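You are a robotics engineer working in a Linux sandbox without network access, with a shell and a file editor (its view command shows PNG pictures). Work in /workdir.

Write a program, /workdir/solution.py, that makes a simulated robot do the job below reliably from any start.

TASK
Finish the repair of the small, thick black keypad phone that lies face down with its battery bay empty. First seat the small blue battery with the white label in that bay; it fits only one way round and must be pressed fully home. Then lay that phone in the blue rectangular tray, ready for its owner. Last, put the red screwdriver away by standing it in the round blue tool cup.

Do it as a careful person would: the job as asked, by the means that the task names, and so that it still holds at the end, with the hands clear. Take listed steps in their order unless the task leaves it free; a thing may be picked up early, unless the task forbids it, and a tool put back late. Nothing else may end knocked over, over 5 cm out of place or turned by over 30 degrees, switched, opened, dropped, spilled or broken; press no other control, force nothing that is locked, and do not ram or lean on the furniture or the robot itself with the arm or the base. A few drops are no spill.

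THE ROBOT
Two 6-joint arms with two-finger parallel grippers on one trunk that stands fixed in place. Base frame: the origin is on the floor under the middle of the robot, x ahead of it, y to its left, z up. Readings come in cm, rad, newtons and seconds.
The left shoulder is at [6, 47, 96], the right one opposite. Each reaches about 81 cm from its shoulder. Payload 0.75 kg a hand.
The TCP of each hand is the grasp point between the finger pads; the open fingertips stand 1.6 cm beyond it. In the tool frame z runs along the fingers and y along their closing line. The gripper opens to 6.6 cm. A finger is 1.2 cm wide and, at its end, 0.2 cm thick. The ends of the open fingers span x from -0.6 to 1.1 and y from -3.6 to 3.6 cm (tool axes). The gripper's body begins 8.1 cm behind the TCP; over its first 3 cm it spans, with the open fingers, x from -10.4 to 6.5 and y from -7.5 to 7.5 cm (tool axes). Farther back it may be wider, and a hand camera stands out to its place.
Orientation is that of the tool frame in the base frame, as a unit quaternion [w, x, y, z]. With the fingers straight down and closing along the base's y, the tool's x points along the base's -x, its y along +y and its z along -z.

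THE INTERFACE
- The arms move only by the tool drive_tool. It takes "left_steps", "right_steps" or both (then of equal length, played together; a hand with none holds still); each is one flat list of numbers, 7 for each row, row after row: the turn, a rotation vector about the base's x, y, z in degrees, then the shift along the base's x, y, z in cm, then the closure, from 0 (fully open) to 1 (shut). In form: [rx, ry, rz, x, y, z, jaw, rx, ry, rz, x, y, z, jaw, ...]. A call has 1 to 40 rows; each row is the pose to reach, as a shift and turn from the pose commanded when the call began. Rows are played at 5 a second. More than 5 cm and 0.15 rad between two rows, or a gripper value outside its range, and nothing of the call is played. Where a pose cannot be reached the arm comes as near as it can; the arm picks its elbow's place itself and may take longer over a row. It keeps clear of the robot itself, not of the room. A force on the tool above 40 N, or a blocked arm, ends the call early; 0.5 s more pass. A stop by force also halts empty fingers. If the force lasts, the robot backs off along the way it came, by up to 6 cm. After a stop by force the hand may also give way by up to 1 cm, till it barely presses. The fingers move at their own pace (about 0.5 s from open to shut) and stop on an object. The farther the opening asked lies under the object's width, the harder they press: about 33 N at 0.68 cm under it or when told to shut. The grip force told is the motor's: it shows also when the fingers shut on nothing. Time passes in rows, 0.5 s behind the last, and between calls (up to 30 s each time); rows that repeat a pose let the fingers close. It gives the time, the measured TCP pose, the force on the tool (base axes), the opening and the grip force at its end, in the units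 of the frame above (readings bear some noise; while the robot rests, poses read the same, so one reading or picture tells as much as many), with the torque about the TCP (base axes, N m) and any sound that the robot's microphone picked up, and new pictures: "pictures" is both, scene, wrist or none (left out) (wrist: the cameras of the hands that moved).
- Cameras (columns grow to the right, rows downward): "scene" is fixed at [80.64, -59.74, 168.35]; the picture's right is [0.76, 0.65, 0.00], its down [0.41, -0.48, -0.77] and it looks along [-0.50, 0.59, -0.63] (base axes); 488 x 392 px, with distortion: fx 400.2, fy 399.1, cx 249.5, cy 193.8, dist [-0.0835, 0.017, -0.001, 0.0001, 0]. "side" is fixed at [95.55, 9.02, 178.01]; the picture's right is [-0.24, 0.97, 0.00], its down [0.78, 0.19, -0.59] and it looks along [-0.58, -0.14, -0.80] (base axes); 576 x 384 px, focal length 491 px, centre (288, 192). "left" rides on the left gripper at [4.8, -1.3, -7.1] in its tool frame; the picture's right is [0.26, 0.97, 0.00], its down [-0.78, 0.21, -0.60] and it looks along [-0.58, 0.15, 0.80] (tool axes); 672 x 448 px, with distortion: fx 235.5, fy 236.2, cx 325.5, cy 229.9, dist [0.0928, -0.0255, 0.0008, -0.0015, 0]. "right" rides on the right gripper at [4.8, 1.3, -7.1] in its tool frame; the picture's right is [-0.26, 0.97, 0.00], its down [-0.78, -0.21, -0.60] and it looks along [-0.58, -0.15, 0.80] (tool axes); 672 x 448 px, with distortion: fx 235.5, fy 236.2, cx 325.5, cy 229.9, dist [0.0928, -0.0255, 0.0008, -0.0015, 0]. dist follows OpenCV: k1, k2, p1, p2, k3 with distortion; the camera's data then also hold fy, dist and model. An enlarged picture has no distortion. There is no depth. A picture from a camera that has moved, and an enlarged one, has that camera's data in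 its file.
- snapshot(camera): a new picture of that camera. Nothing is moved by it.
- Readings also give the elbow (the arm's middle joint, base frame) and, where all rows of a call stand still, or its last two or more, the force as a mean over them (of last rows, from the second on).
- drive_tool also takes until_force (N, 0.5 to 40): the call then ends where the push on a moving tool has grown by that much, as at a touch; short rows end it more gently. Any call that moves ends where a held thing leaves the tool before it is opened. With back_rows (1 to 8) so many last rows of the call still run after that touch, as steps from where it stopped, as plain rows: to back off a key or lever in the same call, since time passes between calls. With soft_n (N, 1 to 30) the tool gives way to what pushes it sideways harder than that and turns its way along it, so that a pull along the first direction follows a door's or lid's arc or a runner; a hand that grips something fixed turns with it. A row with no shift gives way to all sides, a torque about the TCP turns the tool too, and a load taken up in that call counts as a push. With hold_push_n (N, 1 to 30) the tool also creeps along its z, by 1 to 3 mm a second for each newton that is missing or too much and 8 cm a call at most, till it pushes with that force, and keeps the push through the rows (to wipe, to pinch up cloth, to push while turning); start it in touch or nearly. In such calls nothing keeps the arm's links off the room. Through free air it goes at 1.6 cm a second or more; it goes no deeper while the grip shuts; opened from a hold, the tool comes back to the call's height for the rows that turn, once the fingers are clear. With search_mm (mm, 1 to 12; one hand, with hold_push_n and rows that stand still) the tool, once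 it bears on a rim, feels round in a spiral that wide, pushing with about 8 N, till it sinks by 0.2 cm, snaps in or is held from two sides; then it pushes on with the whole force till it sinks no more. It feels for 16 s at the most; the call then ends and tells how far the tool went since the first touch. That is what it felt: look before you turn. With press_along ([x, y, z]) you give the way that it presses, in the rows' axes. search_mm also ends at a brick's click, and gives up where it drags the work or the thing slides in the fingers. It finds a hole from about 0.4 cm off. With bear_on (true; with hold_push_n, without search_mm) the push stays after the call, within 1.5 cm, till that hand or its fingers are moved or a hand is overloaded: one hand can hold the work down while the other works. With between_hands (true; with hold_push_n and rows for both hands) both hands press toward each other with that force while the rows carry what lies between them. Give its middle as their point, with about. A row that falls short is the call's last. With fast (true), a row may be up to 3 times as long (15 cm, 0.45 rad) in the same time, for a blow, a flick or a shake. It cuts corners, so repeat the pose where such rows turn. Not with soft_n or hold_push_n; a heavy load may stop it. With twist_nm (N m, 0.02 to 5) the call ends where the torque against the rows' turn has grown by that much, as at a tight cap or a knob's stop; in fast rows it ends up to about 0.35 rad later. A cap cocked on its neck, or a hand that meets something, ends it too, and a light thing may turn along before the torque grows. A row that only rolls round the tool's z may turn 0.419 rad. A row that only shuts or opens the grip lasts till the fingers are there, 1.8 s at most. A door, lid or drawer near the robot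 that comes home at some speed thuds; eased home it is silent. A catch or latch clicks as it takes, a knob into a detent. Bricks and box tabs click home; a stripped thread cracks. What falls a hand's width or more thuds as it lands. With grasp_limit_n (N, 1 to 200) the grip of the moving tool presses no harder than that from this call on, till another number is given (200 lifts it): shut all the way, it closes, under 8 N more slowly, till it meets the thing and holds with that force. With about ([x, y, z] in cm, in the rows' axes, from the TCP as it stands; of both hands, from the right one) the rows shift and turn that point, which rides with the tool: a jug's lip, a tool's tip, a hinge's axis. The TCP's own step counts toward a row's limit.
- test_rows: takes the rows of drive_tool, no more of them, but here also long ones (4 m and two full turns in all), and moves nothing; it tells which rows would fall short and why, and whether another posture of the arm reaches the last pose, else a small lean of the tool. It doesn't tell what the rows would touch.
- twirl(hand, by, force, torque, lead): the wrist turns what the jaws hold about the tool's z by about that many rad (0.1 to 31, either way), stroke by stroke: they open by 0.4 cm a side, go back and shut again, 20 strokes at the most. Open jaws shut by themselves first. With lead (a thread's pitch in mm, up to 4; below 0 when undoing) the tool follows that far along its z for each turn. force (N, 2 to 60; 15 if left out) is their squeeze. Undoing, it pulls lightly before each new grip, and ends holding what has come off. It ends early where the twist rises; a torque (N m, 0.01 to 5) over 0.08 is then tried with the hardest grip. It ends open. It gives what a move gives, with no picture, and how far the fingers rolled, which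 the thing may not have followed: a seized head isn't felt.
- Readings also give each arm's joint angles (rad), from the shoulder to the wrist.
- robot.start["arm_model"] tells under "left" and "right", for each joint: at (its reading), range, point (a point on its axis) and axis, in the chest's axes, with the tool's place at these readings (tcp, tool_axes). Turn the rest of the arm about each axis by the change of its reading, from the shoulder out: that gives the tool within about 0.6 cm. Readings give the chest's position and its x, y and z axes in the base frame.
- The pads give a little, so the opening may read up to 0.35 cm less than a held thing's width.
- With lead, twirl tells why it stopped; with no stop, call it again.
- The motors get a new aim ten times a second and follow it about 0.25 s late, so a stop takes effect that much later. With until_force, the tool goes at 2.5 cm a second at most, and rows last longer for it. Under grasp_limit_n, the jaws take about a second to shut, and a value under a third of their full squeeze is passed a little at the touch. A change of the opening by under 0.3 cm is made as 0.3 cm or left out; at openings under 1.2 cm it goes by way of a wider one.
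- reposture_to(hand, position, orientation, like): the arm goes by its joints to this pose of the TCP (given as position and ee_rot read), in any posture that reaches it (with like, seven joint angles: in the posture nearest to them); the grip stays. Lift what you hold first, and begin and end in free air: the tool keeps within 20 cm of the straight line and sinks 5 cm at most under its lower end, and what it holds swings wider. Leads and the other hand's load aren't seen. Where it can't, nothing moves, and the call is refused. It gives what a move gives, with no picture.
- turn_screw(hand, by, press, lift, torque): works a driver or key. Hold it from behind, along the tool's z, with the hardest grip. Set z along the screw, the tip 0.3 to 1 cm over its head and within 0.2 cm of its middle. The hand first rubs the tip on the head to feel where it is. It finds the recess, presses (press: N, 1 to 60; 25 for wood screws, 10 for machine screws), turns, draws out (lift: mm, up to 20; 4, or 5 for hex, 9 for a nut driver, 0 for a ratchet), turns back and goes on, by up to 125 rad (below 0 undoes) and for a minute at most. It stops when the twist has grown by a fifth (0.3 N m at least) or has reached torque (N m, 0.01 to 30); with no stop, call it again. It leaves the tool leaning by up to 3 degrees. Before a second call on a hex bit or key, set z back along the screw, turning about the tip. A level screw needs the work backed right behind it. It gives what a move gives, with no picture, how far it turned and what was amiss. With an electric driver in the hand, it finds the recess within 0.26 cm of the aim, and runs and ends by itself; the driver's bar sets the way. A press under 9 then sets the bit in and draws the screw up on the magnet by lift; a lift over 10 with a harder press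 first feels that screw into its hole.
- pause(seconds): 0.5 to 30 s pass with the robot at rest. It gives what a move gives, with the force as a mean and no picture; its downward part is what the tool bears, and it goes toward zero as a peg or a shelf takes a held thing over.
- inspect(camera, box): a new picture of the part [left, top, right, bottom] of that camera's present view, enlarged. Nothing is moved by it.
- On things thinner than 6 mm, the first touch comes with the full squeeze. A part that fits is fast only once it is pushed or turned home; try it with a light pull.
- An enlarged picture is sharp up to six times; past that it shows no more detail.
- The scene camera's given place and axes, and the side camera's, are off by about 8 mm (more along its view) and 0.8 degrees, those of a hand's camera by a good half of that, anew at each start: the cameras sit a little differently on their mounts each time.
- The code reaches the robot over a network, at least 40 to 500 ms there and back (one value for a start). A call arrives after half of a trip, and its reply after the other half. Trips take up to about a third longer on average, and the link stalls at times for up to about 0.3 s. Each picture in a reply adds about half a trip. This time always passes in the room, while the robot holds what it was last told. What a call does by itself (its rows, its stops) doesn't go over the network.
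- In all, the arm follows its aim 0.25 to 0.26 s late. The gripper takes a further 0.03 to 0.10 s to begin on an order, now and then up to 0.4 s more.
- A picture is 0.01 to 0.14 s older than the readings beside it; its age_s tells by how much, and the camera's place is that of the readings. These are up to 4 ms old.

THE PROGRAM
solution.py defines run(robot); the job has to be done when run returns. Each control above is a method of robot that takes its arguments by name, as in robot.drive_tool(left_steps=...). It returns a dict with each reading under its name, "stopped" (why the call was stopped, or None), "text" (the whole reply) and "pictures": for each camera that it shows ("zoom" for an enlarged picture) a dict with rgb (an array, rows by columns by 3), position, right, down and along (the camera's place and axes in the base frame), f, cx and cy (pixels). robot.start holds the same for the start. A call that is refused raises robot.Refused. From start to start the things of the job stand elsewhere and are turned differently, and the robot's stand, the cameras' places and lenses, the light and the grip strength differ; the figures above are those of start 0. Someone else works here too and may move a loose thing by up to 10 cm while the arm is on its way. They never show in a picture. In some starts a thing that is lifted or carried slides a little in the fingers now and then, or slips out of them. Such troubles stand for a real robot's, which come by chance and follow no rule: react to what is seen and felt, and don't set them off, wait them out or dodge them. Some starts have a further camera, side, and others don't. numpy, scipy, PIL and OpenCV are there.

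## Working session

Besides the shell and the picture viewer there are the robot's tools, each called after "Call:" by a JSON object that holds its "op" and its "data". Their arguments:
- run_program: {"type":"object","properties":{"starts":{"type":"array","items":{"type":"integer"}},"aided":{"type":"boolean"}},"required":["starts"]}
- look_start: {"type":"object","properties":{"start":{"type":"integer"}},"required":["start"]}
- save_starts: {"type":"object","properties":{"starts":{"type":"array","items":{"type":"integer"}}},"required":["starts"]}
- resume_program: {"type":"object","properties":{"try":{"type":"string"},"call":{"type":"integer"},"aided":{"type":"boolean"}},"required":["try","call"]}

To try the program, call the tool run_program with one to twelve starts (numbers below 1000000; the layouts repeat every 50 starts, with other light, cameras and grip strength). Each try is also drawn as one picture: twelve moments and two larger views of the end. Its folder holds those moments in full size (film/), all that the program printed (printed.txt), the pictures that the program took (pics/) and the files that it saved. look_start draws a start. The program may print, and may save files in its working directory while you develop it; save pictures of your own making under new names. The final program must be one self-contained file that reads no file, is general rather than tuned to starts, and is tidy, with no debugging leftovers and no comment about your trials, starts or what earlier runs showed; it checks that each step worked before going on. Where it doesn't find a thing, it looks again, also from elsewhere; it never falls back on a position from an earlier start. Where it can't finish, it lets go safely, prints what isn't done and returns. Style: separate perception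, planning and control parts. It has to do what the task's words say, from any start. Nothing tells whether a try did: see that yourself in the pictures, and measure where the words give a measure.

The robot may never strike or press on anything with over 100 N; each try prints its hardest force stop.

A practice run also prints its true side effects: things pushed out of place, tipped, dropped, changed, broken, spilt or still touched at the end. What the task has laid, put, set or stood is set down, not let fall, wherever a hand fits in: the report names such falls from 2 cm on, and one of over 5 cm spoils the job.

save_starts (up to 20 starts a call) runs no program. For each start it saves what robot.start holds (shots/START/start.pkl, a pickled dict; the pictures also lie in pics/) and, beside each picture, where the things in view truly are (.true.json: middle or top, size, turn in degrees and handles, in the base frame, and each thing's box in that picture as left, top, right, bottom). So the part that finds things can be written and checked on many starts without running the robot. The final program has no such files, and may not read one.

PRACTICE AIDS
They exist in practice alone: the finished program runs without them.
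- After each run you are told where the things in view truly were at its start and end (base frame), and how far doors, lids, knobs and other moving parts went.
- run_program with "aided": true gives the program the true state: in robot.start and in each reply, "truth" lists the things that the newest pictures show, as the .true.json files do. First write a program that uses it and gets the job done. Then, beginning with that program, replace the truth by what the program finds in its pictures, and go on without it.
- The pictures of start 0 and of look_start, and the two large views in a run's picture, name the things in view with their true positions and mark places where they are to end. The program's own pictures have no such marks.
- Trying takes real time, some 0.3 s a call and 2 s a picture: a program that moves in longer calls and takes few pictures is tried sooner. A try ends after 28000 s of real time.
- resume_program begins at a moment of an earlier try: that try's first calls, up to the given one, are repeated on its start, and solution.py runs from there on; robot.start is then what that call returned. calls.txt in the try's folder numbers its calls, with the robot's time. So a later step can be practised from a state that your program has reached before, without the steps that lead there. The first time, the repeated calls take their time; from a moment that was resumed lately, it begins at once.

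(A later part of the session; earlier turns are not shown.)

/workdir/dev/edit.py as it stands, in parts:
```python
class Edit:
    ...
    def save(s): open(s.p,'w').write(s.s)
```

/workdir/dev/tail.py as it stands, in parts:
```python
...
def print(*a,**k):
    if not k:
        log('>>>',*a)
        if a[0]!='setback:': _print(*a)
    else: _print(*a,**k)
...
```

View /workdir/runs/064_start1075/film.png

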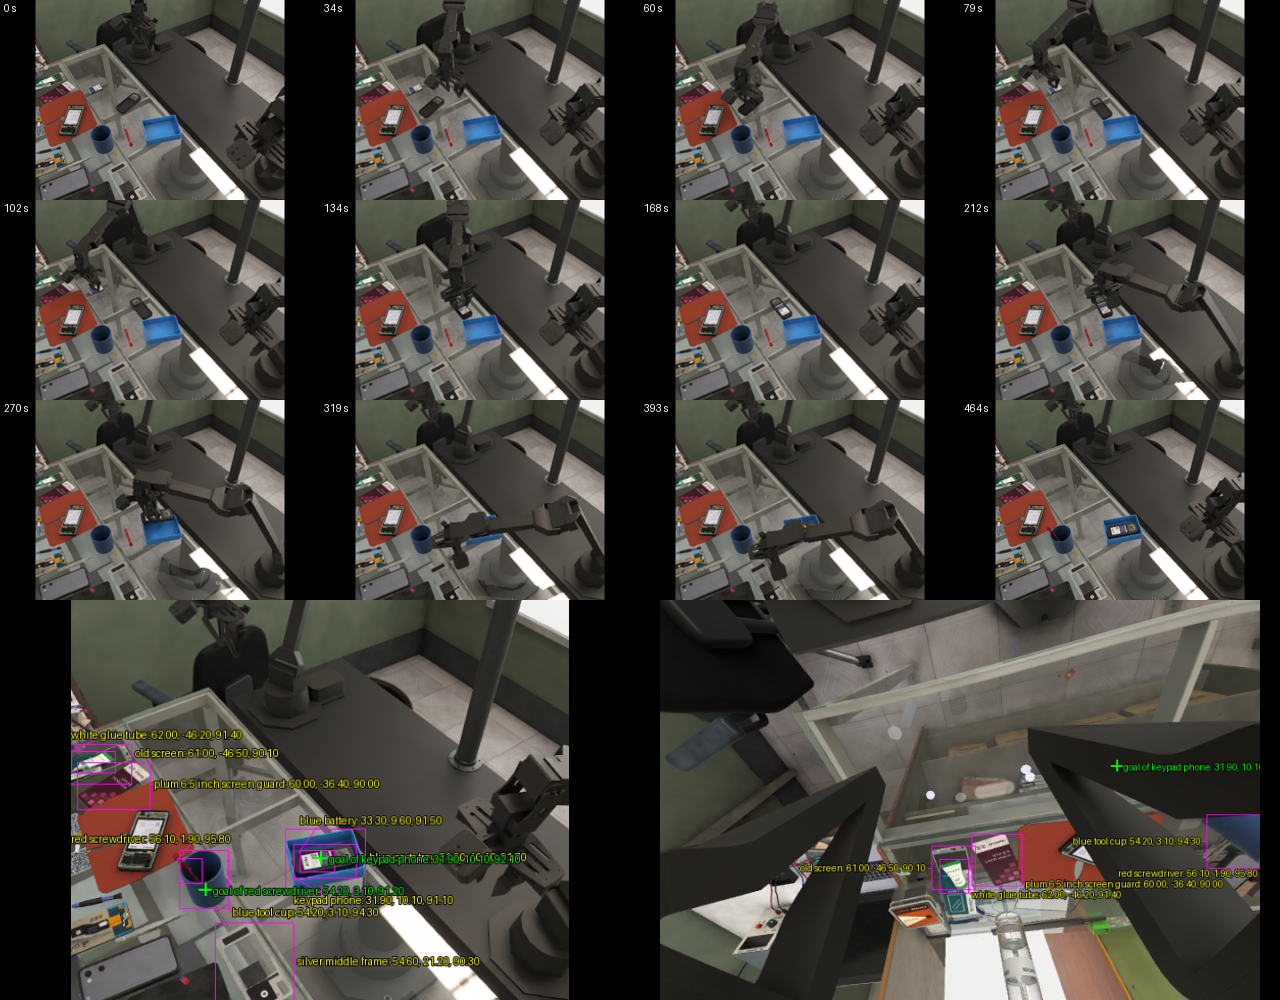

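Call:
{"op": "run_program", "data": {"starts": [1084,1085,1086,1087,1088,1089,1090,1091,1092,1093,1094,1095]}}

```text
start 1084: the program ran to its end; ended at 350 s after 198 calls; force stops 0; side effects: none; picture: runs/065_start1084/film.png
truly, at the start (base frame, cm): keypad phone middle [39.7, 2.1, 90.7], turned -54.0 degrees; blue parts tray middle [31.1, 21.5, 91.7], turned 175.0 degrees; red screwdriver middle [41.1, 18.7, 90.5], turned 30.0 degrees; blue tool cup middle [61.1, 12.5, 94.3], turned -90.0 degrees; swivel cap middle [44.0, 13.7, 90.6], turned to -0.0 degrees (shut 0.0, open 360.0); blue battery middle [44.0, -13.0, 90.3], turned -90.0 degrees; torch box lid middle [67.6, -41.6, 95.3], turned to -0.0 degrees (shut 0.0, open 105.0); old screen middle [61.1, -31.5, 90.1], turned -91.0 degrees; white glue tube middle [62.0, -31.1, 91.4], turned -78.0 degrees; head torch middle [67.5, -41.8, 92.3], turned -84.0 degrees
truly, at the end (base frame, cm): keypad phone middle [31.1, 21.5, 91.1], turned -5.0 degrees; blue parts tray middle [31.1, 21.5, 91.7], turned 175.0 degrees; red screwdriver middle [62.1, 10.6, 95.8], turned -109.0 degrees; blue tool cup middle [61.1, 12.5, 94.3], turned -90.0 degrees; blue battery middle [31.0, 20.0, 91.5], turned -5.0 degrees; silver middle frame middle [54.6, 36.2, 90.3], turned -2.0 degrees; old screen middle [61.1, -31.5, 90.1], turned -91.0 degrees; white glue tube middle [62.0, -31.1, 91.4], turned -78.0 degrees
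truly, parts that move: swivel cap turns from 0 (shut) to 360 (open) degrees: -0 at the start, -0 to -0 on the way, -0 at the end; torch box lid turns from 0 (shut) to 105 (open) degrees: -0 at the start, -0 to -0 on the way, -0 at the end; swivel cap turns from 0 (shut) to 360 (open) degrees: -0 at the start, -0 to -0 on the way, -0 at the end; swivel cap turns from 0 (shut) to 360 (open) degrees: 0 at the start, 0 to 0 on the way, 0 at the end; tweezers leg turns from 0 (shut) to 3 (open) degrees: 3 at the start, 3 to 3 on the way, 3 at the end; power button slides from 0 (shut) to 1 (open) mm: -0 at the start, -0 to -0 on the way, -0 at the end; left board screw turns from 0 (shut) to 1080 (open) degrees: 0 at the start, 0 to 0 on the way, 0 at the end; right board screw turns from 0 (shut) to 1080 (open) degrees: 0 at the start, 0 to 0 on the way, 0 at the end
setback: the screwdriver has moved
Done: the battery is home, the phone lies in the tray and the screwdriver stands in the cup.

start 1085: the program ran to its end; ended at 462 s after 279 calls; force stops 0; side effects: none; picture: runs/065_start1085/film.png
truly, at the start (base frame, cm): keypad phone middle [37.9, -14.3, 90.7], turned -113.0 degrees; blue parts tray middle [41.8, 16.9, 91.7], turned 175.0 degrees; red screwdriver middle [49.1, -0.5, 90.5], turned -58.0 degrees; blue tool cup middle [59.2, 11.3, 94.3], turned 150.0 degrees; swivel cap middle [44.1, -3.5, 90.6], turned to -0.0 degrees (shut 0.0, open 360.0); blue battery middle [49.0, -23.0, 90.3], turned -90.0 degrees
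truly, at the end (base frame, cm): keypad phone middle [41.7, 16.9, 91.1], turned 174.0 degrees; blue parts tray middle [41.8, 16.9, 91.7], turned 175.0 degrees; red screwdriver middle [60.4, 9.4, 95.8], turned 48.0 degrees; blue tool cup middle [59.2, 11.3, 94.3], turned 150.0 degrees; blue battery middle [41.8, 18.5, 91.5], turned 174.0 degrees; silver middle frame middle [59.6, 26.2, 90.3], turned -2.0 degrees
truly, parts that move: swivel cap turns from 0 (shut) to 360 (open) degrees: -0 at the start, -0 to 61.4 on the way, 61.4 at the end; swivel cap turns from 0 (shut) to 360 (open) degrees: -0 at the start, -0 to -0 on the way, -0 at the end; swivel cap turns from 0 (shut) to 360 (open) degrees: 0 at the start, 0 to 0 on the way, 0 at the end; power button slides from 0 (shut) to 1 (open) mm: -0 at the start, -0 to -0 on the way, -0 at the end; left board screw turns from 0 (shut) to 1080 (open) degrees: 0 at the start, 0 to 0 on the way, 0 at the end; tweezers leg turns from 0 (shut) to 3 (open) degrees: 3 at the start, 3 to 3 on the way, 3 at the end; swivel cap turns from 0 (shut) to 360 (open) degrees: -1.4 at the start, -1.4 to -1.4 on the way, -1.4 at the end; swivel cap turns from 0 (shut) to 360 (open) degrees: -0 at the start, -0 to -0 on the way, -0 at the end
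setback: the phone has moved
setback: the screwdriver slipped out of the fingers
setback: the screwdriver has shifted in the fingers
Done: the battery is home, the phone lies in the tray and the screwdriver stands in the cup.

start 1086: the program ran to its end; ended at 280 s after 185 calls; force stops 0; side effects: none; picture: runs/065_start1086/film.png
truly, at the start (base frame, cm): keypad phone middle [45.5, -7.5, 90.7], turned 38.0 degrees; blue parts tray middle [48.8, 24.6, 91.7], turned -1.0 degrees; red screwdriver middle [37.5, 5.8, 90.5], turned -16.0 degrees; blue tool cup middle [66.1, 7.5, 94.3], turned -90.0 degrees; swivel cap middle [35.9, 0.3, 90.6], turned to -0.0 degrees (shut 0.0, open 360.0); silver middle frame middle [59.6, 31.2, 90.3], turned -2.0 degrees; blue battery middle [49.0, -18.0, 90.3], turned -90.0 degrees
truly, at the end (base frame, cm): keypad phone middle [48.8, 24.6, 91.1], turned 0.0 degrees; blue parts tray middle [48.8, 24.6, 91.7], turned -1.0 degrees; red screwdriver middle [63.8, 8.1, 95.9], turned 106.0 degrees; blue tool cup middle [66.0, 7.5, 94.3], turned -90.0 degrees; blue battery middle [48.8, 23.1, 91.5], turned 0.0 degrees; silver middle frame middle [59.6, 31.2, 90.3], turned -2.0 degrees
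truly, parts that move: swivel cap turns from 0 (shut) to 360 (open) degrees: -0 at the start, -0 to -0 on the way, -0 at the end; swivel cap turns from 0 (shut) to 360 (open) degrees: -0 at the start, -0 to -0 on the way, -0 at the end; swivel cap turns from 0 (shut) to 360 (open) degrees: 0 at the start, 0 to 0 on the way, 0 at the end; power button slides from 0 (shut) to 1 (open) mm: -0 at the start, -0 to -0 on the way, -0 at the end; left board screw turns from 0 (shut) to 1080 (open) degrees: 0 at the start, 0 to 0 on the way, 0 at the end; right board screw turns from 0 (shut) to 1080 (open) degrees: 0 at the start, 0 to 0 on the way, 0 at the end; SIM tray slides from 0 (shut) to 22 (open) mm: 0 at the start, 0 to 0 on the way, 0 at the end; tweezers leg turns from 0 (shut) to 3 (open) degrees: 3 at the start, 3 to 3 on the way, 3 at the end
Done: the battery is home, the phone lies in the tray and the screwdriver stands in the cup.

start 1087: the program ran to its end; ended at 391 s after 218 calls; force stops 0; side effects: none; picture: runs/065_start1087/film.png
truly, at the start (base frame, cm): keypad phone middle [36.0, -6.9, 90.7], turned -140.0 degrees; blue parts tray middle [43.4, 25.8, 91.7], turned 103.0 degrees; red screwdriver middle [55.7, 9.6, 90.5], turned 16.0 degrees; blue tool cup middle [66.1, 7.5, 94.3], turned -90.0 degrees; blue battery middle [49.0, -18.0, 90.3], turned -90.0 degrees; swivel cap middle [57.3, 4.1, 90.6], turned to -0.0 degrees (shut 0.0, open 360.0)
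truly, at the end (base frame, cm): keypad phone middle [43.3, 25.9, 91.1], turned 103.0 degrees; blue parts tray middle [43.4, 25.9, 91.7], turned 104.0 degrees; red screwdriver middle [65.0, 9.6, 95.9], turned 31.0 degrees; blue tool cup middle [66.1, 7.5, 94.3], turned -90.0 degrees; blue battery middle [44.8, 26.3, 91.5], turned 102.0 degrees; silver middle frame middle [59.6, 31.2, 90.3], turned -2.0 degrees
truly, parts that move: swivel cap turns from 0 (shut) to 360 (open) degrees: -0 at the start, -0 to -0 on the way, -0 at the end; swivel cap turns from 0 (shut) to 360 (open) degrees: -0 at the start, -0 to -0 on the way, -0 at the end; power button slides from 0 (shut) to 1 (open) mm: -0 at the start, -0 to -0 on the way, -0 at the end; left board screw turns from 0 (shut) to 1080 (open) degrees: 0 at the start, 0 to 0 on the way, 0 at the end; right board screw turns from 0 (shut) to 1080 (open) degrees: 0 at the start, 0 to 0 on the way, 0 at the end; swivel cap turns from 0 (shut) to 360 (open) degrees: 0 at the start, 0 to 0 on the way, 0 at the end; tweezers leg turns from 0 (shut) to 3 (open) degrees: 3 at the start, 3 to 3 on the way, 3 at the end; swivel cap turns from 0 (shut) to 360 (open) degrees: 1.1 at the start, 1.1 to 1.1 on the way, 1.1 at the end
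setback: the phone has moved
Done: the battery is home, the phone lies in the tray and the screwdriver stands in the cup.

start 1088: the program ran to its end; ended at 278 s after 173 calls; force stops 0; side effects: none; picture: runs/065_start1088/film.png
truly, at the start (base frame, cm): keypad phone middle [35.4, 0.5, 90.7], turned 165.0 degrees; blue parts tray middle [34.3, 22.9, 91.7], turned -137.0 degrees; red screwdriver middle [44.9, 7.6, 90.5], turned -4.0 degrees; blue tool cup middle [61.1, 12.5, 94.3], turned -90.0 degrees; blue battery middle [44.0, -13.0, 90.3], turned -90.0 degrees; swivel cap middle [44.6, 1.8, 90.6], turned to -0.0 degrees (shut 0.0, open 360.0); phone battery middle [59.2, -2.1, 90.7], turned -36.0 degrees; opened phone middle [59.9, -1.1, 90.8], turned -36.0 degrees; red work mat top [61.3, -12.3, 90.3], turned -90.0 degrees; plum 6.5 inch screen guard middle [60.0, -21.4, 90.0], turned -77.0 degrees
truly, at the end (base frame, cm): keypad phone middle [34.2, 23.0, 91.1], turned 42.0 degrees; blue parts tray middle [34.3, 22.9, 91.7], turned -137.0 degrees; red screwdriver middle [62.2, 10.7, 95.8], turned 34.0 degrees; blue tool cup middle [61.1, 12.5, 94.3], turned -90.0 degrees; blue battery middle [35.2, 21.8, 91.5], turned 42.0 degrees; silver middle frame middle [54.6, 36.2, 90.3], turned -2.0 degrees; old screen middle [61.1, -31.5, 90.1], turned -91.0 degrees; white glue tube middle [62.0, -31.1, 91.4], turned -78.0 degrees
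truly, parts that move: swivel cap turns from 0 (shut) to 360 (open) degrees: -0 at the start, -0 to -0 on the way, -0 at the end; left board screw turns from 0 (shut) to 1080 (open) degrees: 0 at the start, 0 to 0 on the way, 0 at the end; swivel cap turns from 0 (shut) to 360 (open) degrees: -0 at the start, -0 to -0 on the way, -0 at the end; swivel cap turns from 0 (shut) to 360 (open) degrees: 0 at the start, 0 to 0 on the way, 0 at the end; tweezers leg turns from 0 (shut) to 3 (open) degrees: 3 at the start, 3 to 3 on the way, 3 at the end; power button slides from 0 (shut) to 1 (open) mm: -0 at the start, -0 to -0 on the way, -0 at the end; swivel cap turns from 0 (shut) to 360 (open) degrees: -1 at the start, -1 to -1 on the way, -1 at the end; swivel cap turns from 0 (shut) to 360 (open) degrees: -1.2 at the start, -1.2 to -1.2 on the way, -1.2 at the end
Done: the battery is home, the phone lies in the tray and the screwdriver stands in the cup.

start 1089: the program ran to its end; ended at 347 s after 182 calls; force stops 0; side effects: none; picture: runs/065_start1089/film.png
truly, at the start (base frame, cm): keypad phone middle [41.6, -3.8, 90.7], turned -17.0 degrees; blue parts tray middle [28.8, 10.9, 91.7], turned 165.0 degrees; red screwdriver middle [47.4, 11.0, 90.5], turned 176.0 degrees; blue tool cup middle [61.1, 7.5, 94.3], turned -90.0 degrees; swivel cap middle [47.8, 16.8, 90.6], turned to -0.0 degrees (shut 0.0, open 360.0); silver middle frame middle [54.6, 31.2, 90.3], turned -2.0 degrees; blue battery middle [44.0, -18.0, 90.3], turned -90.0 degrees; old screen middle [61.1, -36.5, 90.1], turned -91.0 degrees; white glue tube middle [62.0, -36.1, 91.4], turned -78.0 degrees; torch box lid middle [67.6, -46.6, 95.3], turned to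 -0.0 degrees (shut 0.0, open 105.0); head torch middle [67.5, -46.8, 92.3], turned -84.0 degrees; plum 6.5 inch screen guard middle [60.0, -26.4, 90.0], turned -77.0 degrees; clear torch box middle [67.6, -46.7, 92.3], turned -84.0 degrees
truly, at the end (base frame, cm): keypad phone middle [28.9, 11.0, 91.1], turned -15.0 degrees; blue parts tray middle [28.8, 10.9, 91.7], turned 165.0 degrees; red screwdriver middle [63.2, 6.9, 95.8], turned 72.0 degrees; blue tool cup middle [61.1, 7.5, 94.3], turned -90.0 degrees; blue battery middle [28.5, 9.5, 91.5], turned -14.0 degrees; silver middle frame middle [54.6, 31.2, 90.3], turned -2.0 degrees; old screen middle [61.1, -36.5, 90.1], turned -91.0 degrees; white glue tube middle [62.0, -36.1, 91.4], turned -78.0 degrees; plum 6.5 inch screen guard middle [60.0, -26.4, 90.0], turned -77.0 degrees
truly, parts that move: swivel cap turns from 0 (shut) to 360 (open) degrees: -0 at the start, -0 to -0 on the way, -0 at the end; torch box lid turns from 0 (shut) to 105 (open) degrees: -0 at the start, -0 to -0 on the way, -0 at the end; swivel cap turns from 0 (shut) to 360 (open) degrees: -0 at the start, -0 to -0 on the way, -0 at the end; swivel cap turns from 0 (shut) to 360 (open) degrees: 0 at the start, 0 to 0 on the way, 0 at the end; tweezers leg turns from 0 (shut) to 3 (open) degrees: 3 at the start, 3 to 3 on the way, 3 at the end; power button slides from 0 (shut) to 1 (open) mm: -0 at the start, -0 to -0 on the way, -0 at the end; left board screw turns from 0 (shut) to 1080 (open) degrees: 0 at the start, 0 to 0 on the way, 0 at the end; right board screw turns from 0 (shut) to 1080 (open) degrees: 0 at the start, 0 to 0 on the way, 0 at the end
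setback: the screwdriver has moved
Done: the battery is home, the phone lies in the tray and the screwdriver stands in the cup.

start 1090: the program ran to its end; ended at 342 s after 205 calls; force stops 0; side effects: none; picture: runs/065_start1090/film.png
truly, at the start (base frame, cm): keypad phone middle [47.9, 0.8, 90.7], turned 61.0 degrees; blue parts tray middle [40.4, 22.4, 91.7], turned -38.0 degrees; red screwdriver middle [54.3, 16.3, 90.5], turned -18.0 degrees; blue tool cup middle [67.4, 7.9, 94.3], turned 5.0 degrees; swivel cap middle [52.5, 10.8, 90.6], turned to -0.0 degrees (shut 0.0, open 360.0); blue battery middle [49.0, -18.0, 90.3], turned -90.0 degrees
truly, at the end (base frame, cm): keypad phone middle [40.2, 21.9, 91.1], turned -38.0 degrees; blue parts tray middle [40.4, 22.3, 91.7], turned -38.0 degrees; red screwdriver middle [67.2, 7.5, 94.9], turned -47.0 degrees; blue tool cup middle [67.4, 7.9, 94.3], turned 5.0 degrees; blue battery middle [39.3, 20.7, 91.5], turned -38.0 degrees; silver middle frame middle [59.6, 31.2, 90.3], turned -2.0 degrees
truly, parts that move: swivel cap turns from 0 (shut) to 360 (open) degrees: -0 at the start, -0 to -0 on the way, -0 at the end; swivel cap turns from 0 (shut) to 360 (open) degrees: -0 at the start, -2.7 to -0 on the way, -2.7 at the end; tweezers leg turns from 0 (shut) to 3 (open) degrees: 3 at the start, 3 to 3 on the way, 3 at the end; swivel cap turns from 0 (shut) to 360 (open) degrees: 0 at the start, 0 to 0 on the way, 0 at the end; power button slides from 0 (shut) to 1 (open) mm: -0 at the start, -0 to -0 on the way, -0 at the end; left board screw turns from 0 (shut) to 1080 (open) degrees: 0 at the start, 0 to 0 on the way, 0 at the end; right board screw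 turns from 0 (shut) to 1080 (open) degrees: 0 at the start, 0 to 0 on the way, 0 at the end; SIM tray slides from 0 (shut) to 22 (open) mm: 0 at the start, 0 to 0 on the way, 0 at the end
setback: the phone has moved
setback: the phone with its battery slipped out of the fingers
Done: the battery is home, the phone lies in the tray and the screwdriver stands in the cup.

start 1091: the program ran to its end; ended at 280 s after 154 calls; force stops 0; side effects: none; picture: runs/065_start1091/film.png
truly, at the start (base frame, cm): keypad phone middle [30.7, -11.8, 90.7], turned -143.0 degrees; blue parts tray middle [38.4, 28.2, 91.7], turned 124.0 degrees; red screwdriver middle [35.5, 6.2, 90.5], turned 17.0 degrees; blue tool cup middle [63.3, 8.2, 94.3], turned -83.0 degrees; swivel cap middle [37.2, 0.7, 90.6], turned to -0.0 degrees (shut 0.0, open 360.0); blue battery middle [44.0, -18.0, 90.3], turned -90.0 degrees; phone battery middle [59.2, -7.1, 90.7], turned -36.0 degrees; opened phone middle [59.9, -6.1, 90.8], turned -36.0 degrees; red work mat top [61.3, -17.3, 90.3], turned -90.0 degrees; silver middle frame middle [54.6, 31.2, 90.3], turned -2.0 degrees
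truly, at the end (base frame, cm): keypad phone middle [38.5, 28.3, 91.1], turned -56.0 degrees; blue parts tray middle [38.4, 28.2, 91.7], turned 124.0 degrees; red screwdriver middle [61.9, 7.4, 95.5], turned 53.0 degrees; blue tool cup middle [63.3, 8.2, 94.3], turned -83.0 degrees; blue battery middle [37.2, 27.4, 91.5], turned -56.0 degrees; silver middle frame middle [54.6, 31.2, 90.3], turned -2.0 degrees; old screen middle [61.1, -36.5, 90.1], turned -91.0 degrees; white glue tube middle [62.0, -36.2, 91.4], turned -78.0 degrees; plum 6.5 inch screen guard middle [60.0, -26.4, 90.0], turned -77.0 degrees
truly, parts that move: swivel cap turns from 0 (shut) to 360 (open) degrees: -0 at the start, -0 to -0 on the way, -0 at the end; right board screw turns from 0 (shut) to 1080 (open) degrees: 0 at the start, 0 to 0 on the way, 0 at the end; swivel cap turns from 0 (shut) to 360 (open) degrees: -0 at the start, -0 to -0 on the way, -0 at the end; swivel cap turns from 0 (shut) to 360 (open) degrees: 0 at the start, 0 to 0 on the way, 0 at the end; tweezers leg turns from 0 (shut) to 3 (open) degrees: 3 at the start, 3 to 3 on the way, 3 at the end; swivel cap turns from 0 (shut) to 360 (open) degrees: 0.3 at the start, 0.3 to 0.3 on the way, 0.3 at the end; swivel cap turns from 0 (shut) to 360 (open) degrees: 0.5 at the start, 0.5 to 0.5 on the way, 0.5 at the end; swivel cap turns from 0 (shut) to 360 (open) degrees: 0.5 at the start, 0.5 to 0.5 on the way, 0.5 at the end
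Done: the battery is home, the phone lies in the tray and the screwdriver stands in the cup.

start 1092: the program ran to its end; ended at 421 s after 231 calls; force stops 0; side effects: none; picture: runs/065_start1092/film.png
truly, at the start (base frame, cm): keypad phone middle [36.5, -10.2, 90.7], turned -74.0 degrees; blue parts tray middle [31.1, 8.2, 91.7], turned 95.0 degrees; red screwdriver middle [45.2, 2.4, 90.5], turned 32.0 degrees; blue tool cup middle [54.9, -0.6, 94.3], turned -179.0 degrees; blue battery middle [44.0, -28.0, 90.3], turned -90.0 degrees; swivel cap middle [48.2, -2.5, 90.6], turned to -0.0 degrees (shut 0.0, open 360.0); phone battery middle [59.2, -17.1, 90.7], turned -36.0 degrees; opened phone middle [59.9, -16.1, 90.8], turned -36.0 degrees; silver middle frame middle [54.6, 21.2, 90.3], turned -2.0 degrees; red work mat top [61.3, -27.3, 90.3], turned -90.0 degrees
truly, at the end (base frame, cm): keypad phone middle [31.0, 8.1, 91.1], turned 95.0 degrees; blue parts tray middle [31.1, 8.2, 91.7], turned 95.0 degrees; red screwdriver middle [57.1, 0.5, 95.9], turned 119.0 degrees; blue tool cup middle [54.9, -0.6, 94.3], turned -179.0 degrees; blue battery middle [32.5, 8.3, 91.5], turned 94.0 degrees; silver middle frame middle [54.6, 21.2, 90.3], turned -2.0 degrees; plum 6.5 inch screen guard middle [60.0, -36.4, 90.0], turned -77.0 degrees; old screen middle [61.1, -46.5, 90.1], turned -91.0 degrees; white glue tube middle [62.0, -46.1, 91.4], turned -78.0 degrees
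truly, parts that move: swivel cap turns from 0 (shut) to 360 (open) degrees: -0 at the start, -0 to -0 on the way, 0 at the end; power button slides from 0 (shut) to 1 (open) mm: -0 at the start, -0 to -0 on the way, -0 at the end; swivel cap turns from 0 (shut) to 360 (open) degrees: -0 at the start, -0 to -0 on the way, -0 at the end; tweezers leg turns from 0 (shut) to 3 (open) degrees: 3 at the start, 3 to 3 on the way, 3 at the end; swivel cap turns from 0 (shut) to 360 (open) degrees: 0 at the start, 0 to 0 on the way, 0 at the end; swivel cap turns from 0 (shut) to 360 (open) degrees: -0 at the start, -0 to -0 on the way, -0 at the end; left board screw turns from 0 (shut) to 1080 (open) degrees: 0 at the start, 0 to 0 on the way, 0 at the end; swivel cap turns from 0 (shut) to 360 (open) degrees: 0.3 at the start, 0.3 to 0.3 on the way, 0.3 at the end
setback: the screwdriver has moved
setback: the screwdriver has moved
Done: the battery is home, the phone lies in the tray and the screwdriver stands in the cup.

start 1093: the program ran to its end; ended at 283 s after 174 calls; force stops 0; side effects: none; picture: runs/065_start1093/film.png
truly, at the start (base frame, cm): keypad phone middle [38.3, -7.5, 90.7], turned 47.0 degrees; blue parts tray middle [44.3, 29.5, 91.7], turned 71.0 degrees; red screwdriver middle [40.2, 6.0, 90.5], turned 165.0 degrees; blue tool cup middle [66.1, 7.5, 94.3], turned -90.0 degrees; swivel cap middle [41.7, 11.6, 90.6], turned to -0.0 degrees (shut 0.0, open 360.0); silver middle frame middle [59.6, 31.2, 90.3], turned -2.0 degrees; blue battery middle [49.0, -18.0, 90.3], turned -90.0 degrees
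truly, at the end (base frame, cm): keypad phone middle [44.3, 29.5, 91.1], turned -109.0 degrees; blue parts tray middle [44.3, 29.5, 91.7], turned 71.0 degrees; red screwdriver middle [63.8, 8.0, 95.9], turned 76.0 degrees; blue tool cup middle [66.1, 7.5, 94.3], turned -90.0 degrees; blue battery middle [42.8, 30.0, 91.5], turned -109.0 degrees; silver middle frame middle [59.6, 31.2, 90.3], turned -2.0 degrees
truly, parts that move: swivel cap turns from 0 (shut) to 360 (open) degrees: -0 at the start, -0 to -0 on the way, -0 at the end; swivel cap turns from 0 (shut) to 360 (open) degrees: -0 at the start, -0 to -0 on the way, -0 at the end; swivel cap turns from 0 (shut) to 360 (open) degrees: 0 at the start, 0 to 0 on the way, 0 at the end; tweezers leg turns from 0 (shut) to 3 (open) degrees: 3 at the start, 3 to 3 on the way, 3 at the end; power button slides from 0 (shut) to 1 (open) mm: -0 at the start, -0 to -0 on the way, -0 at the end; swivel cap turns from 0 (shut) to 360 (open) degrees: 1.5 at the start, 1.5 to 1.5 on the way, 1.5 at the end; swivel cap turns from 0 (shut) to 360 (open) degrees: 1.5 at the start, 1.5 to 1.5 on the way, 1.5 at the end; swivel cap turns from 0 (shut) to 360 (open) degrees: 1.5 at the start, 1.5 to 1.5 on the way, 1.5 at the end
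Done: the battery is home, the phone lies in the tray and the screwdriver stands in the cup.

start 1094: the program ran to its end; ended at 228 s after 143 calls; force stops 0; side effects: none; picture: runs/065_start1094/film.png
truly, at the start (base frame, cm): keypad phone middle [38.3, -0.1, 90.7], turned 79.0 degrees; blue parts tray middle [39.1, 27.0, 91.7], turned -150.0 degrees; red screwdriver middle [40.2, 13.7, 90.5], turned 98.0 degrees; blue tool cup middle [54.9, 9.5, 94.3], turned 15.0 degrees; swivel cap middle [46.0, 14.5, 90.6], turned to -0.0 degrees (shut 0.0, open 360.0); silver middle frame middle [54.6, 31.2, 90.3], turned -2.0 degrees; blue battery middle [44.0, -18.0, 90.3], turned -90.0 degrees; old screen middle [61.1, -36.5, 90.1], turned -91.0 degrees; white glue tube middle [62.0, -36.1, 91.4], turned -78.0 degrees; torch box lid middle [67.6, -46.6, 95.3], turned to -0.0 degrees (shut 0.0, open 105.0); head torch middle [67.5, -46.8, 92.3], turned -84.0 degrees; plum 6.5 inch screen guard middle [60.0, -26.4, 90.0], turned -77.0 degrees; clear torch box middle [67.6, -46.7, 92.3], turned -84.0 degrees; red peel tab middle [65.7, 27.2, 90.9], turned -161.0 degrees
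truly, at the end (base frame, cm): keypad phone middle [39.1, 27.0, 91.1], turned -150.0 degrees; blue parts tray middle [39.1, 27.0, 91.7], turned -150.0 degrees; red screwdriver middle [54.7, 9.4, 94.9], turned 36.0 degrees; blue tool cup middle [54.9, 9.5, 94.3], turned 16.0 degrees; blue battery middle [38.3, 28.4, 91.5], turned -147.0 degrees; silver middle frame middle [54.6, 31.2, 90.3], turned -2.0 degrees; old screen middle [61.1, -36.5, 90.1], turned -91.0 degrees; white glue tube middle [62.0, -36.1, 91.4], turned -78.0 degrees; plum 6.5 inch screen guard middle [60.0, -26.4, 90.0], turned -77.0 degrees
truly, parts that move: swivel cap turns from 0 (shut) to 360 (open) degrees: -0 at the start, -0 to -0 on the way, -0 at the end; torch box lid turns from 0 (shut) to 105 (open) degrees: -0 at the start, -0 to -0 on the way, -0 at the end; power button slides from 0 (shut) to 1 (open) mm: -0 at the start, -0 to -0 on the way, -0 at the end; left board screw turns from 0 (shut) to 1080 (open) degrees: 0 at the start, 0 to 0 on the way, 0 at the end; swivel cap turns from 0 (shut) to 360 (open) degrees: -0 at the start, -0 to -0 on the way, -0 at the end; swivel cap turns from 0 (shut) to 360 (open) degrees: 0 at the start, 0 to 0 on the way, 0 at the end; tweezers leg turns from 0 (shut) to 3 (open) degrees: 3 at the start, 3 to 3 on the way, 3 at the end; swivel cap turns from 0 (shut) to 360 (open) degrees: 0 at the start, 0 to 0 on the way, 0 at the end
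Done: the battery is home, the phone lies in the tray and the screwdriver stands in the cup.

start 1095: the program ran to its end; ended at 293 s after 183 calls; force stops 0; side effects: none; picture: runs/065_start1095/film.png
truly, at the start (base frame, cm): keypad phone middle [29.6, -9.5, 90.7], turned -105.0 degrees; blue parts tray middle [28.4, 14.7, 91.7], turned 175.0 degrees; red screwdriver middle [45.8, 6.1, 90.5], turned 2.0 degrees; blue tool cup middle [53.3, 8.5, 94.3], turned -160.0 degrees; blue battery middle [44.0, -23.0, 90.3], turned -90.0 degrees; swivel cap middle [46.0, 0.3, 90.6], turned to -0.0 degrees (shut 0.0, open 360.0); phone battery middle [59.2, -12.1, 90.7], turned -36.0 degrees; silver middle frame middle [54.6, 26.2, 90.3], turned -2.0 degrees; opened phone middle [59.9, -11.1, 90.8], turned -36.0 degrees; red work mat top [61.3, -22.3, 90.3], turned -90.0 degrees
truly, at the end (base frame, cm): keypad phone middle [28.5, 14.7, 91.1], turned -4.0 degrees; blue parts tray middle [28.4, 14.7, 91.7], turned 175.0 degrees; red screwdriver middle [52.5, 6.2, 95.9], turned 163.0 degrees; blue tool cup middle [53.3, 8.5, 94.3], turned -160.0 degrees; blue battery middle [28.4, 13.1, 91.5], turned -4.0 degrees; silver middle frame middle [54.6, 26.2, 90.3], turned -2.0 degrees; old screen middle [61.1, -41.5, 90.1], turned -91.0 degrees; plum 6.5 inch screen guard middle [60.0, -31.4, 90.0], turned -77.0 degrees; white glue tube middle [62.0, -41.1, 91.4], turned -78.0 degrees
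truly, parts that move: swivel cap turns from 0 (shut) to 360 (open) degrees: -0 at the start, -0 to -0 on the way, -0 at the end; power button slides from 0 (shut) to 1 (open) mm: -0 at the start, -0 to -0 on the way, -0 at the end; swivel cap turns from 0 (shut) to 360 (open) degrees: -0 at the start, -0 to 2.3 on the way, 2.3 at the end; swivel cap turns from 0 (shut) to 360 (open) degrees: 0 at the start, 0 to 0 on the way, 0 at the end; tweezers leg turns from 0 (shut) to 3 (open) degrees: 3 at the start, 3 to 3 on the way, 3 at the end; swivel cap turns from 0 (shut) to 360 (open) degrees: 2.4 at the start, 2.4 to 2.4 on the way, 2.4 at the end; swivel cap turns from 0 (shut) to 360 (open) degrees: 2.7 at the start, 2.7 to 2.7 on the way, 2.7 at the end; swivel cap turns from 0 (shut) to 360 (open) degrees: 2.6 at the start, 2.6 to 2.6 on the way, 2.6 at the end
Done: the battery is home, the phone lies in the tray and the screwdriver stands in the cup.
```

View /workdir/runs/065_start1094/film.png

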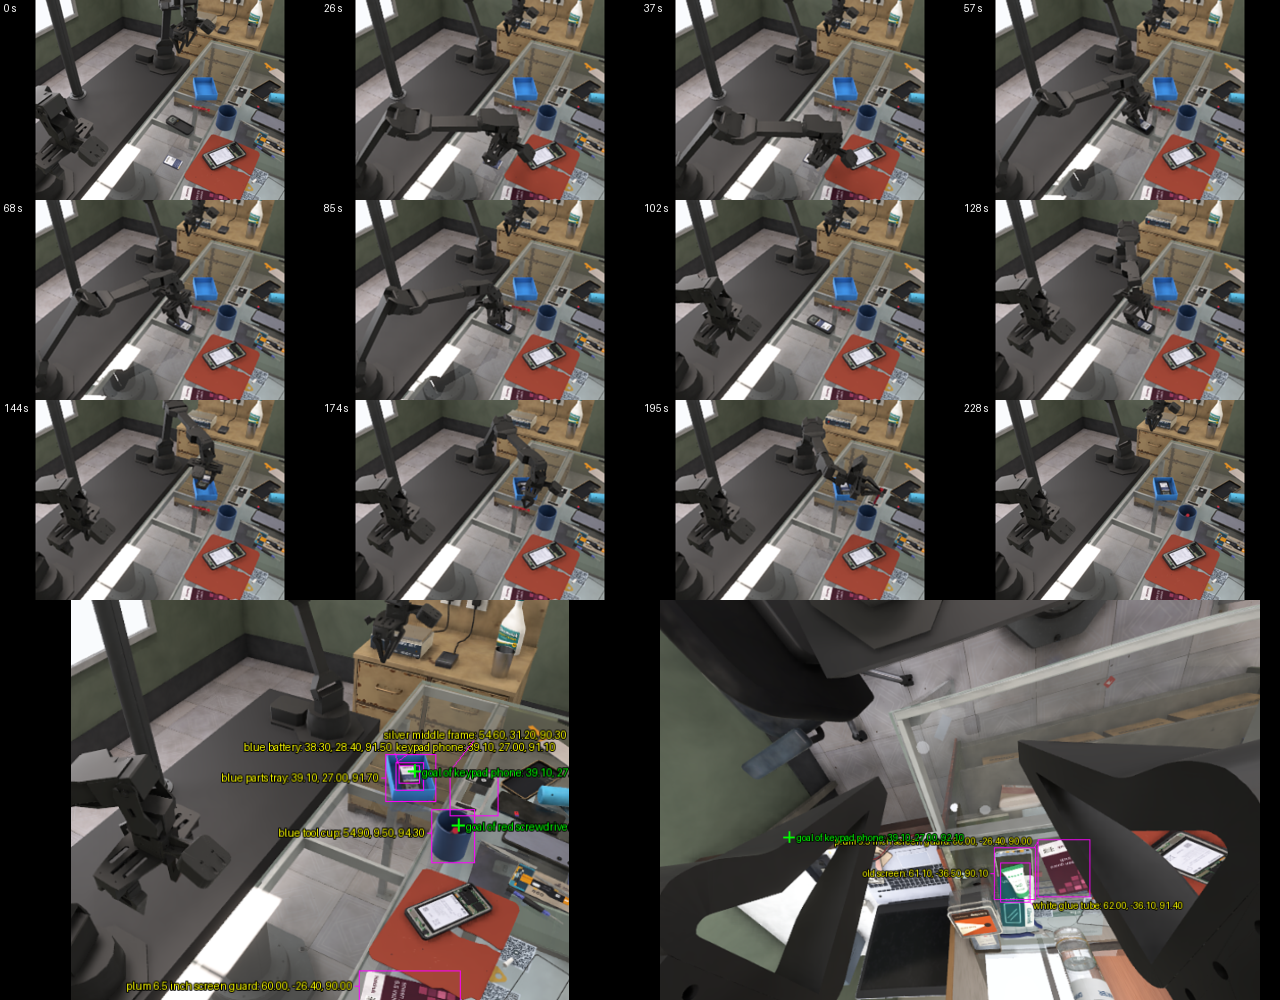

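View /workdir/runs/065_start1090/film.png

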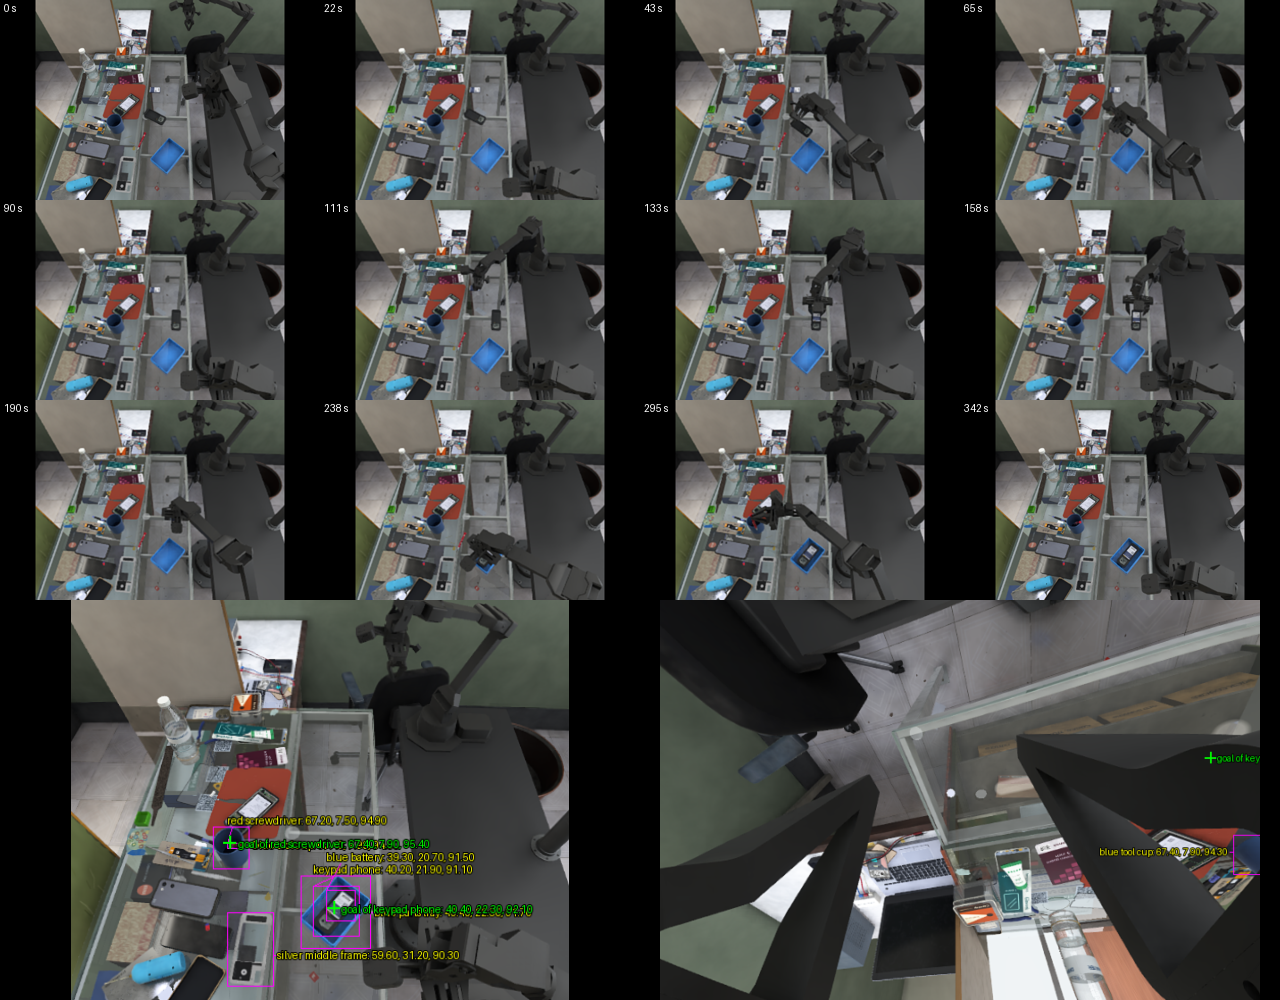

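```bash
cd /workdir && ls runs/065_start1094 runs/065_start1094/pics runs/065_start1094/film | head -150; cat runs/065_start1094/printed.txt; for s in runs/064_* runs/065_*; do echo "$s: $(grep -c slipped $s/printed.txt) slips; $(grep -c shifted $s/printed.txt) shifted"; done
```

```text
runs/065_start1094:
calls.txt
film
film.png
pics
printed.txt
solution.py

runs/065_start1094/film:
00_0s.png
01_26s.png
02_37s.png
03_57s.png
04_68s.png
05_85s.png
06_102s.png
07_128s.png
08_144s.png
09_174s.png
10_195s.png
11_228s.png

runs/065_start1094/pics:
000_left.json
000_left.png
000_right.json
000_right.png
000_scene.json
000_scene.png
000_side.json
000_side.png
003_zoom.json
003_zoom.png
005_zoom.json
005_zoom.png
006_side.json
006_side.png
007_zoom.json
007_zoom.png
008_zoom.json
008_zoom.png
010_zoom.json
010_zoom.png
011_zoom.json
011_zoom.png
012_zoom.json
012_zoom.png
013_zoom.json
013_zoom.png
017_zoom.json
017_zoom.png
018_zoom.json
018_zoom.png
019_zoom.json
019_zoom.png
020_zoom.json
020_zoom.png
021_zoom.json
021_zoom.png
024_zoom.json
024_zoom.png
029_zoom.json
029_zoom.png
032_zoom.json
032_zoom.png
037_zoom.json
037_zoom.png
038_zoom.json
038_zoom.png
041_zoom.json
041_zoom.png
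046_zoom.json
046_zoom.png
047_zoom.json
047_zoom.png
053_zoom.json
053_zoom.png
054_zoom.json
054_zoom.png
062_zoom.json
062_zoom.png
063_zoom.json
063_zoom.png
078_zoom.json
078_zoom.png
079_zoom.json
079_zoom.png
087_zoom.json
087_zoom.png
088_zoom.json
088_zoom.png
089_zoom.json
089_zoom.png
090_zoom.json
090_zoom.png
091_zoom.json
091_zoom.png
094_zoom.json
094_zoom.png
104_zoom.json
104_zoom.png
111_zoom.json
111_zoom.png
115_zoom.json
115_zoom.png
116_zoom.json
116_zoom.png
118_zoom.json
118_zoom.png
119_zoom.json
119_zoom.png
129_zoom.json
129_zoom.png
130_zoom.json
130_zoom.png
134_zoom.json
134_zoom.png
135_zoom.json
135_zoom.png
136_zoom.json
136_zoom.png
137_zoom.json
137_zoom.png
138_zoom.json
138_zoom.png
141_zoom.json
141_zoom.png
148_zoom.json
148_zoom.png
151_zoom.json
151_zoom.png
152_zoom.json
152_zoom.png
153_zoom.json
153_zoom.png
154_zoom.json
154_zoom.png
155_zoom.json
155_zoom.png
168_zoom.json
168_zoom.png
169_zoom.json
169_zoom.png
170_zoom.json
170_zoom.png
Done: the battery is home, the phone lies in the tray and the screwdriver stands in the cup.
runs/064_start1072: 0 slips; 0 shifted
runs/064_start1073: 0 slips; 0 shifted
runs/064_start1074: 0 slips; 0 shifted
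runs/064_start1075: 5 slips; 0 shifted
runs/064_start1076: 0 slips; 0 shifted
runs/064_start1077: 0 slips; 0 shifted
runs/064_start1078: 0 slips; 0 shifted
runs/064_start1079: 1 slips; 0 shifted
runs/064_start1080: 1 slips; 0 shifted
runs/064_start1081: 0 slips; 0 shifted
runs/064_start1082: 0 slips; 0 shifted
runs/064_start1083: 1 slips; 0 shifted
runs/065_start1084: 0 slips; 0 shifted
runs/065_start1085: 1 slips; 1 shifted
runs/065_start1086: 0 slips; 0 shifted
runs/065_start1087: 0 slips; 0 shifted
runs/065_start1088: 0 slips; 0 shifted
runs/065_start1089: 0 slips; 0 shifted
runs/065_start1090: 1 slips; 0 shifted
runs/065_start1091: 0 slips; 0 shifted
runs/065_start1092: 0 slips; 0 shifted
runs/065_start1093: 0 slips; 0 shifted
runs/065_start1094: 0 slips; 0 shifted
runs/065_start1095: 0 slips; 0 shifted
```

```bash
cd /workdir && grep -n -i "click\|sound" runs/065_start1094/calls.txt | cut -c1-260 | head; echo; sed -n 55,95p runs/065_start1094/calls.txt | cut -c1-200; echo; for s in runs/064_* runs/065_*; do echo "$s: $(grep -c -i click $s/calls.txt) clicks, $(grep -c -i thud $s/calls.txt) thuds"; done
```

```text
55 78.6 s drive_tool
56 80.0 s drive_tool
57 81.3 s drive_tool
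58 84.9 s drive_tool
59 86.7 s drive_tool
60 88.2 s drive_tool
61 89.6 s drive_tool
62 91.8 s drive_tool
63 93.3 s drive_tool
64 93.4 s inspect
65 93.5 s inspect
66 102.2 s drive_tool
67 103.4 s drive_tool
68 104.3 s drive_tool
69 113.0 s drive_tool
70 114.2 s drive_tool
71 114.2 s inspect
72 114.4 s inspect
73 114.6 s inspect
74 114.7 s inspect
75 114.9 s inspect
76 115.9 s drive_tool
77 117.8 s drive_tool
78 117.9 s inspect
79 118.9 s drive_tool
80 120.3 s drive_tool
81 121.7 s drive_tool
82 123.4 s drive_tool
83 124.8 s drive_tool
84 126.2 s drive_tool
85 127.7 s drive_tool
86 127.8 s inspect
87 129.2 s drive_tool
88 130.6 s drive_tool
89 132.0 s drive_tool
90 133.7 s drive_tool
91 135.4 s drive_tool
92 135.5 s inspect
93 144.2 s drive_tool
94 147.6 s drive_tool
95 147.7 s inspect

runs/064_start1072: 0 clicks, 0 thuds
runs/064_start1073: 0 clicks, 0 thuds
runs/064_start1074: 0 clicks, 0 thuds
runs/064_start1075: 0 clicks, 0 thuds
runs/064_start1076: 0 clicks, 0 thuds
runs/064_start1077: 0 clicks, 0 thuds
runs/064_start1078: 0 clicks, 0 thuds
runs/064_start1079: 0 clicks, 0 thuds
runs/064_start1080: 0 clicks, 0 thuds
runs/064_start1081: 0 clicks, 0 thuds
runs/064_start1082: 0 clicks, 0 thuds
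runs/064_start1083: 0 clicks, 0 thuds
runs/065_start1084: 0 clicks, 0 thuds
runs/065_start1085: 0 clicks, 0 thuds
runs/065_start1086: 0 clicks, 0 thuds
runs/065_start1087: 0 clicks, 0 thuds
runs/065_start1088: 0 clicks, 0 thuds
runs/065_start1089: 0 clicks, 0 thuds
runs/065_start1090: 0 clicks, 0 thuds
runs/065_start1091: 0 clicks, 0 thuds
runs/065_start1092: 0 clicks, 0 thuds
runs/065_start1093: 0 clicks, 0 thuds
runs/065_start1094: 0 clicks, 0 thuds
runs/065_start1095: 0 clicks, 0 thuds
```

```bash
cd /workdir && python3 -c "
from PIL import Image
import glob
names=['062','063','078','079','094','104','111','115']
ims=[Image.open(f'runs/065_start1094/pics/{n}_zoom.png').convert('RGB') for n in names]
W=480
ims=[i.resize((W,int(i.height*W/i.width))) for i in ims]
H=max(i.height for i in ims)
sheet=Image.new('RGB',(W*4,H*2))
for k,i in enumerate(ims): sheet.paste(i,((k%4)*W,(k//4)*H))
sheet.save('/tmp/check1094.png'); print(sheet.size)
"
```

```text
(1920, 640)
```

View /tmp/check1094.png

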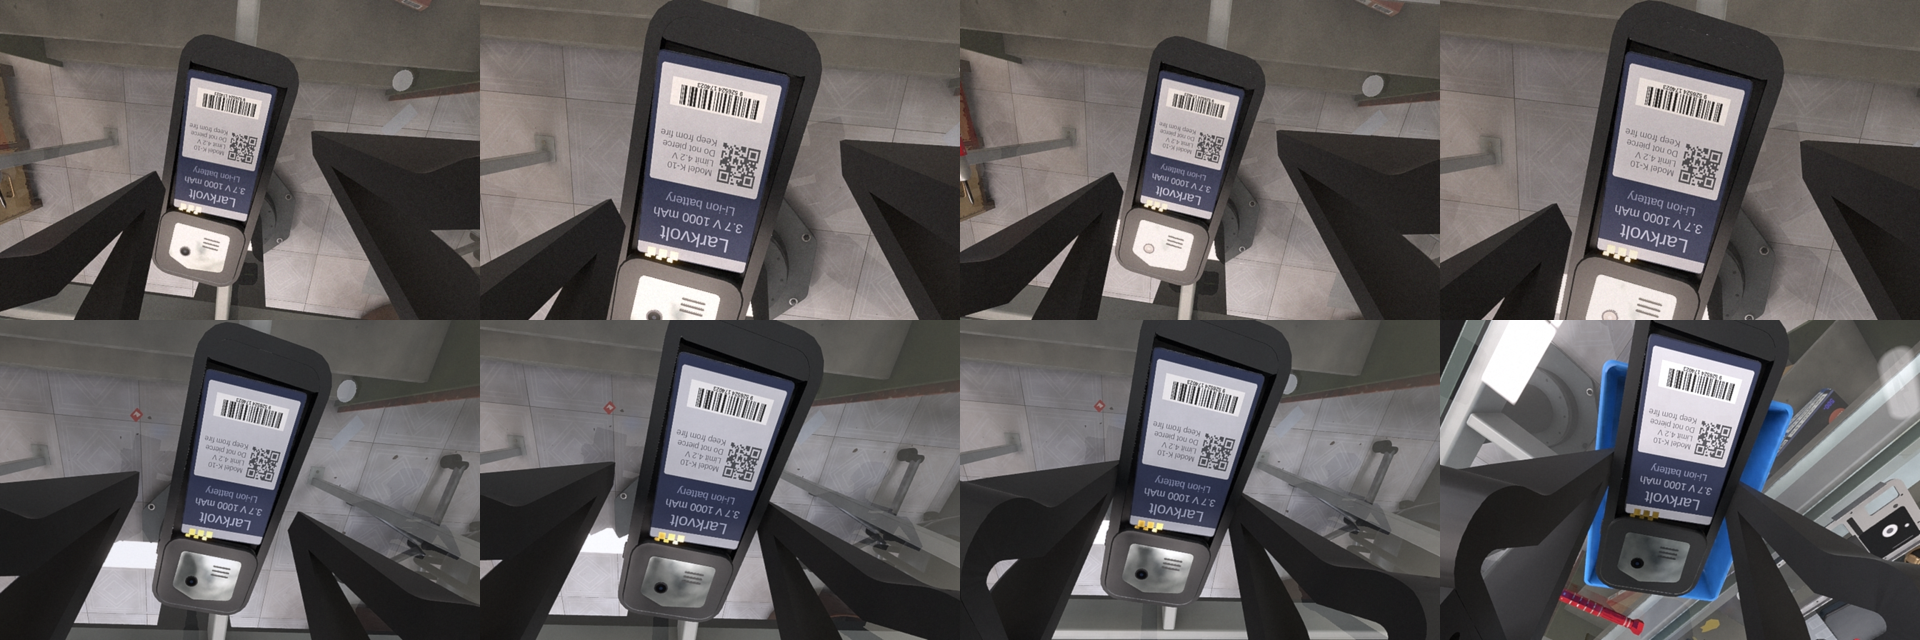

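```bash
cd /workdir && grep -n -i "click\|def press_home\|def is_home\|def seat" solution.py | head -30
```

```text
820:def is_home(offset, before, snap_heard):
1475:            self.snap_heard |= any(sound in reply["text"].partition("heard:")[2] for sound in ("snap", "click"))
2108:    def seat_battery(self):
2202:    def press_home(self):
```

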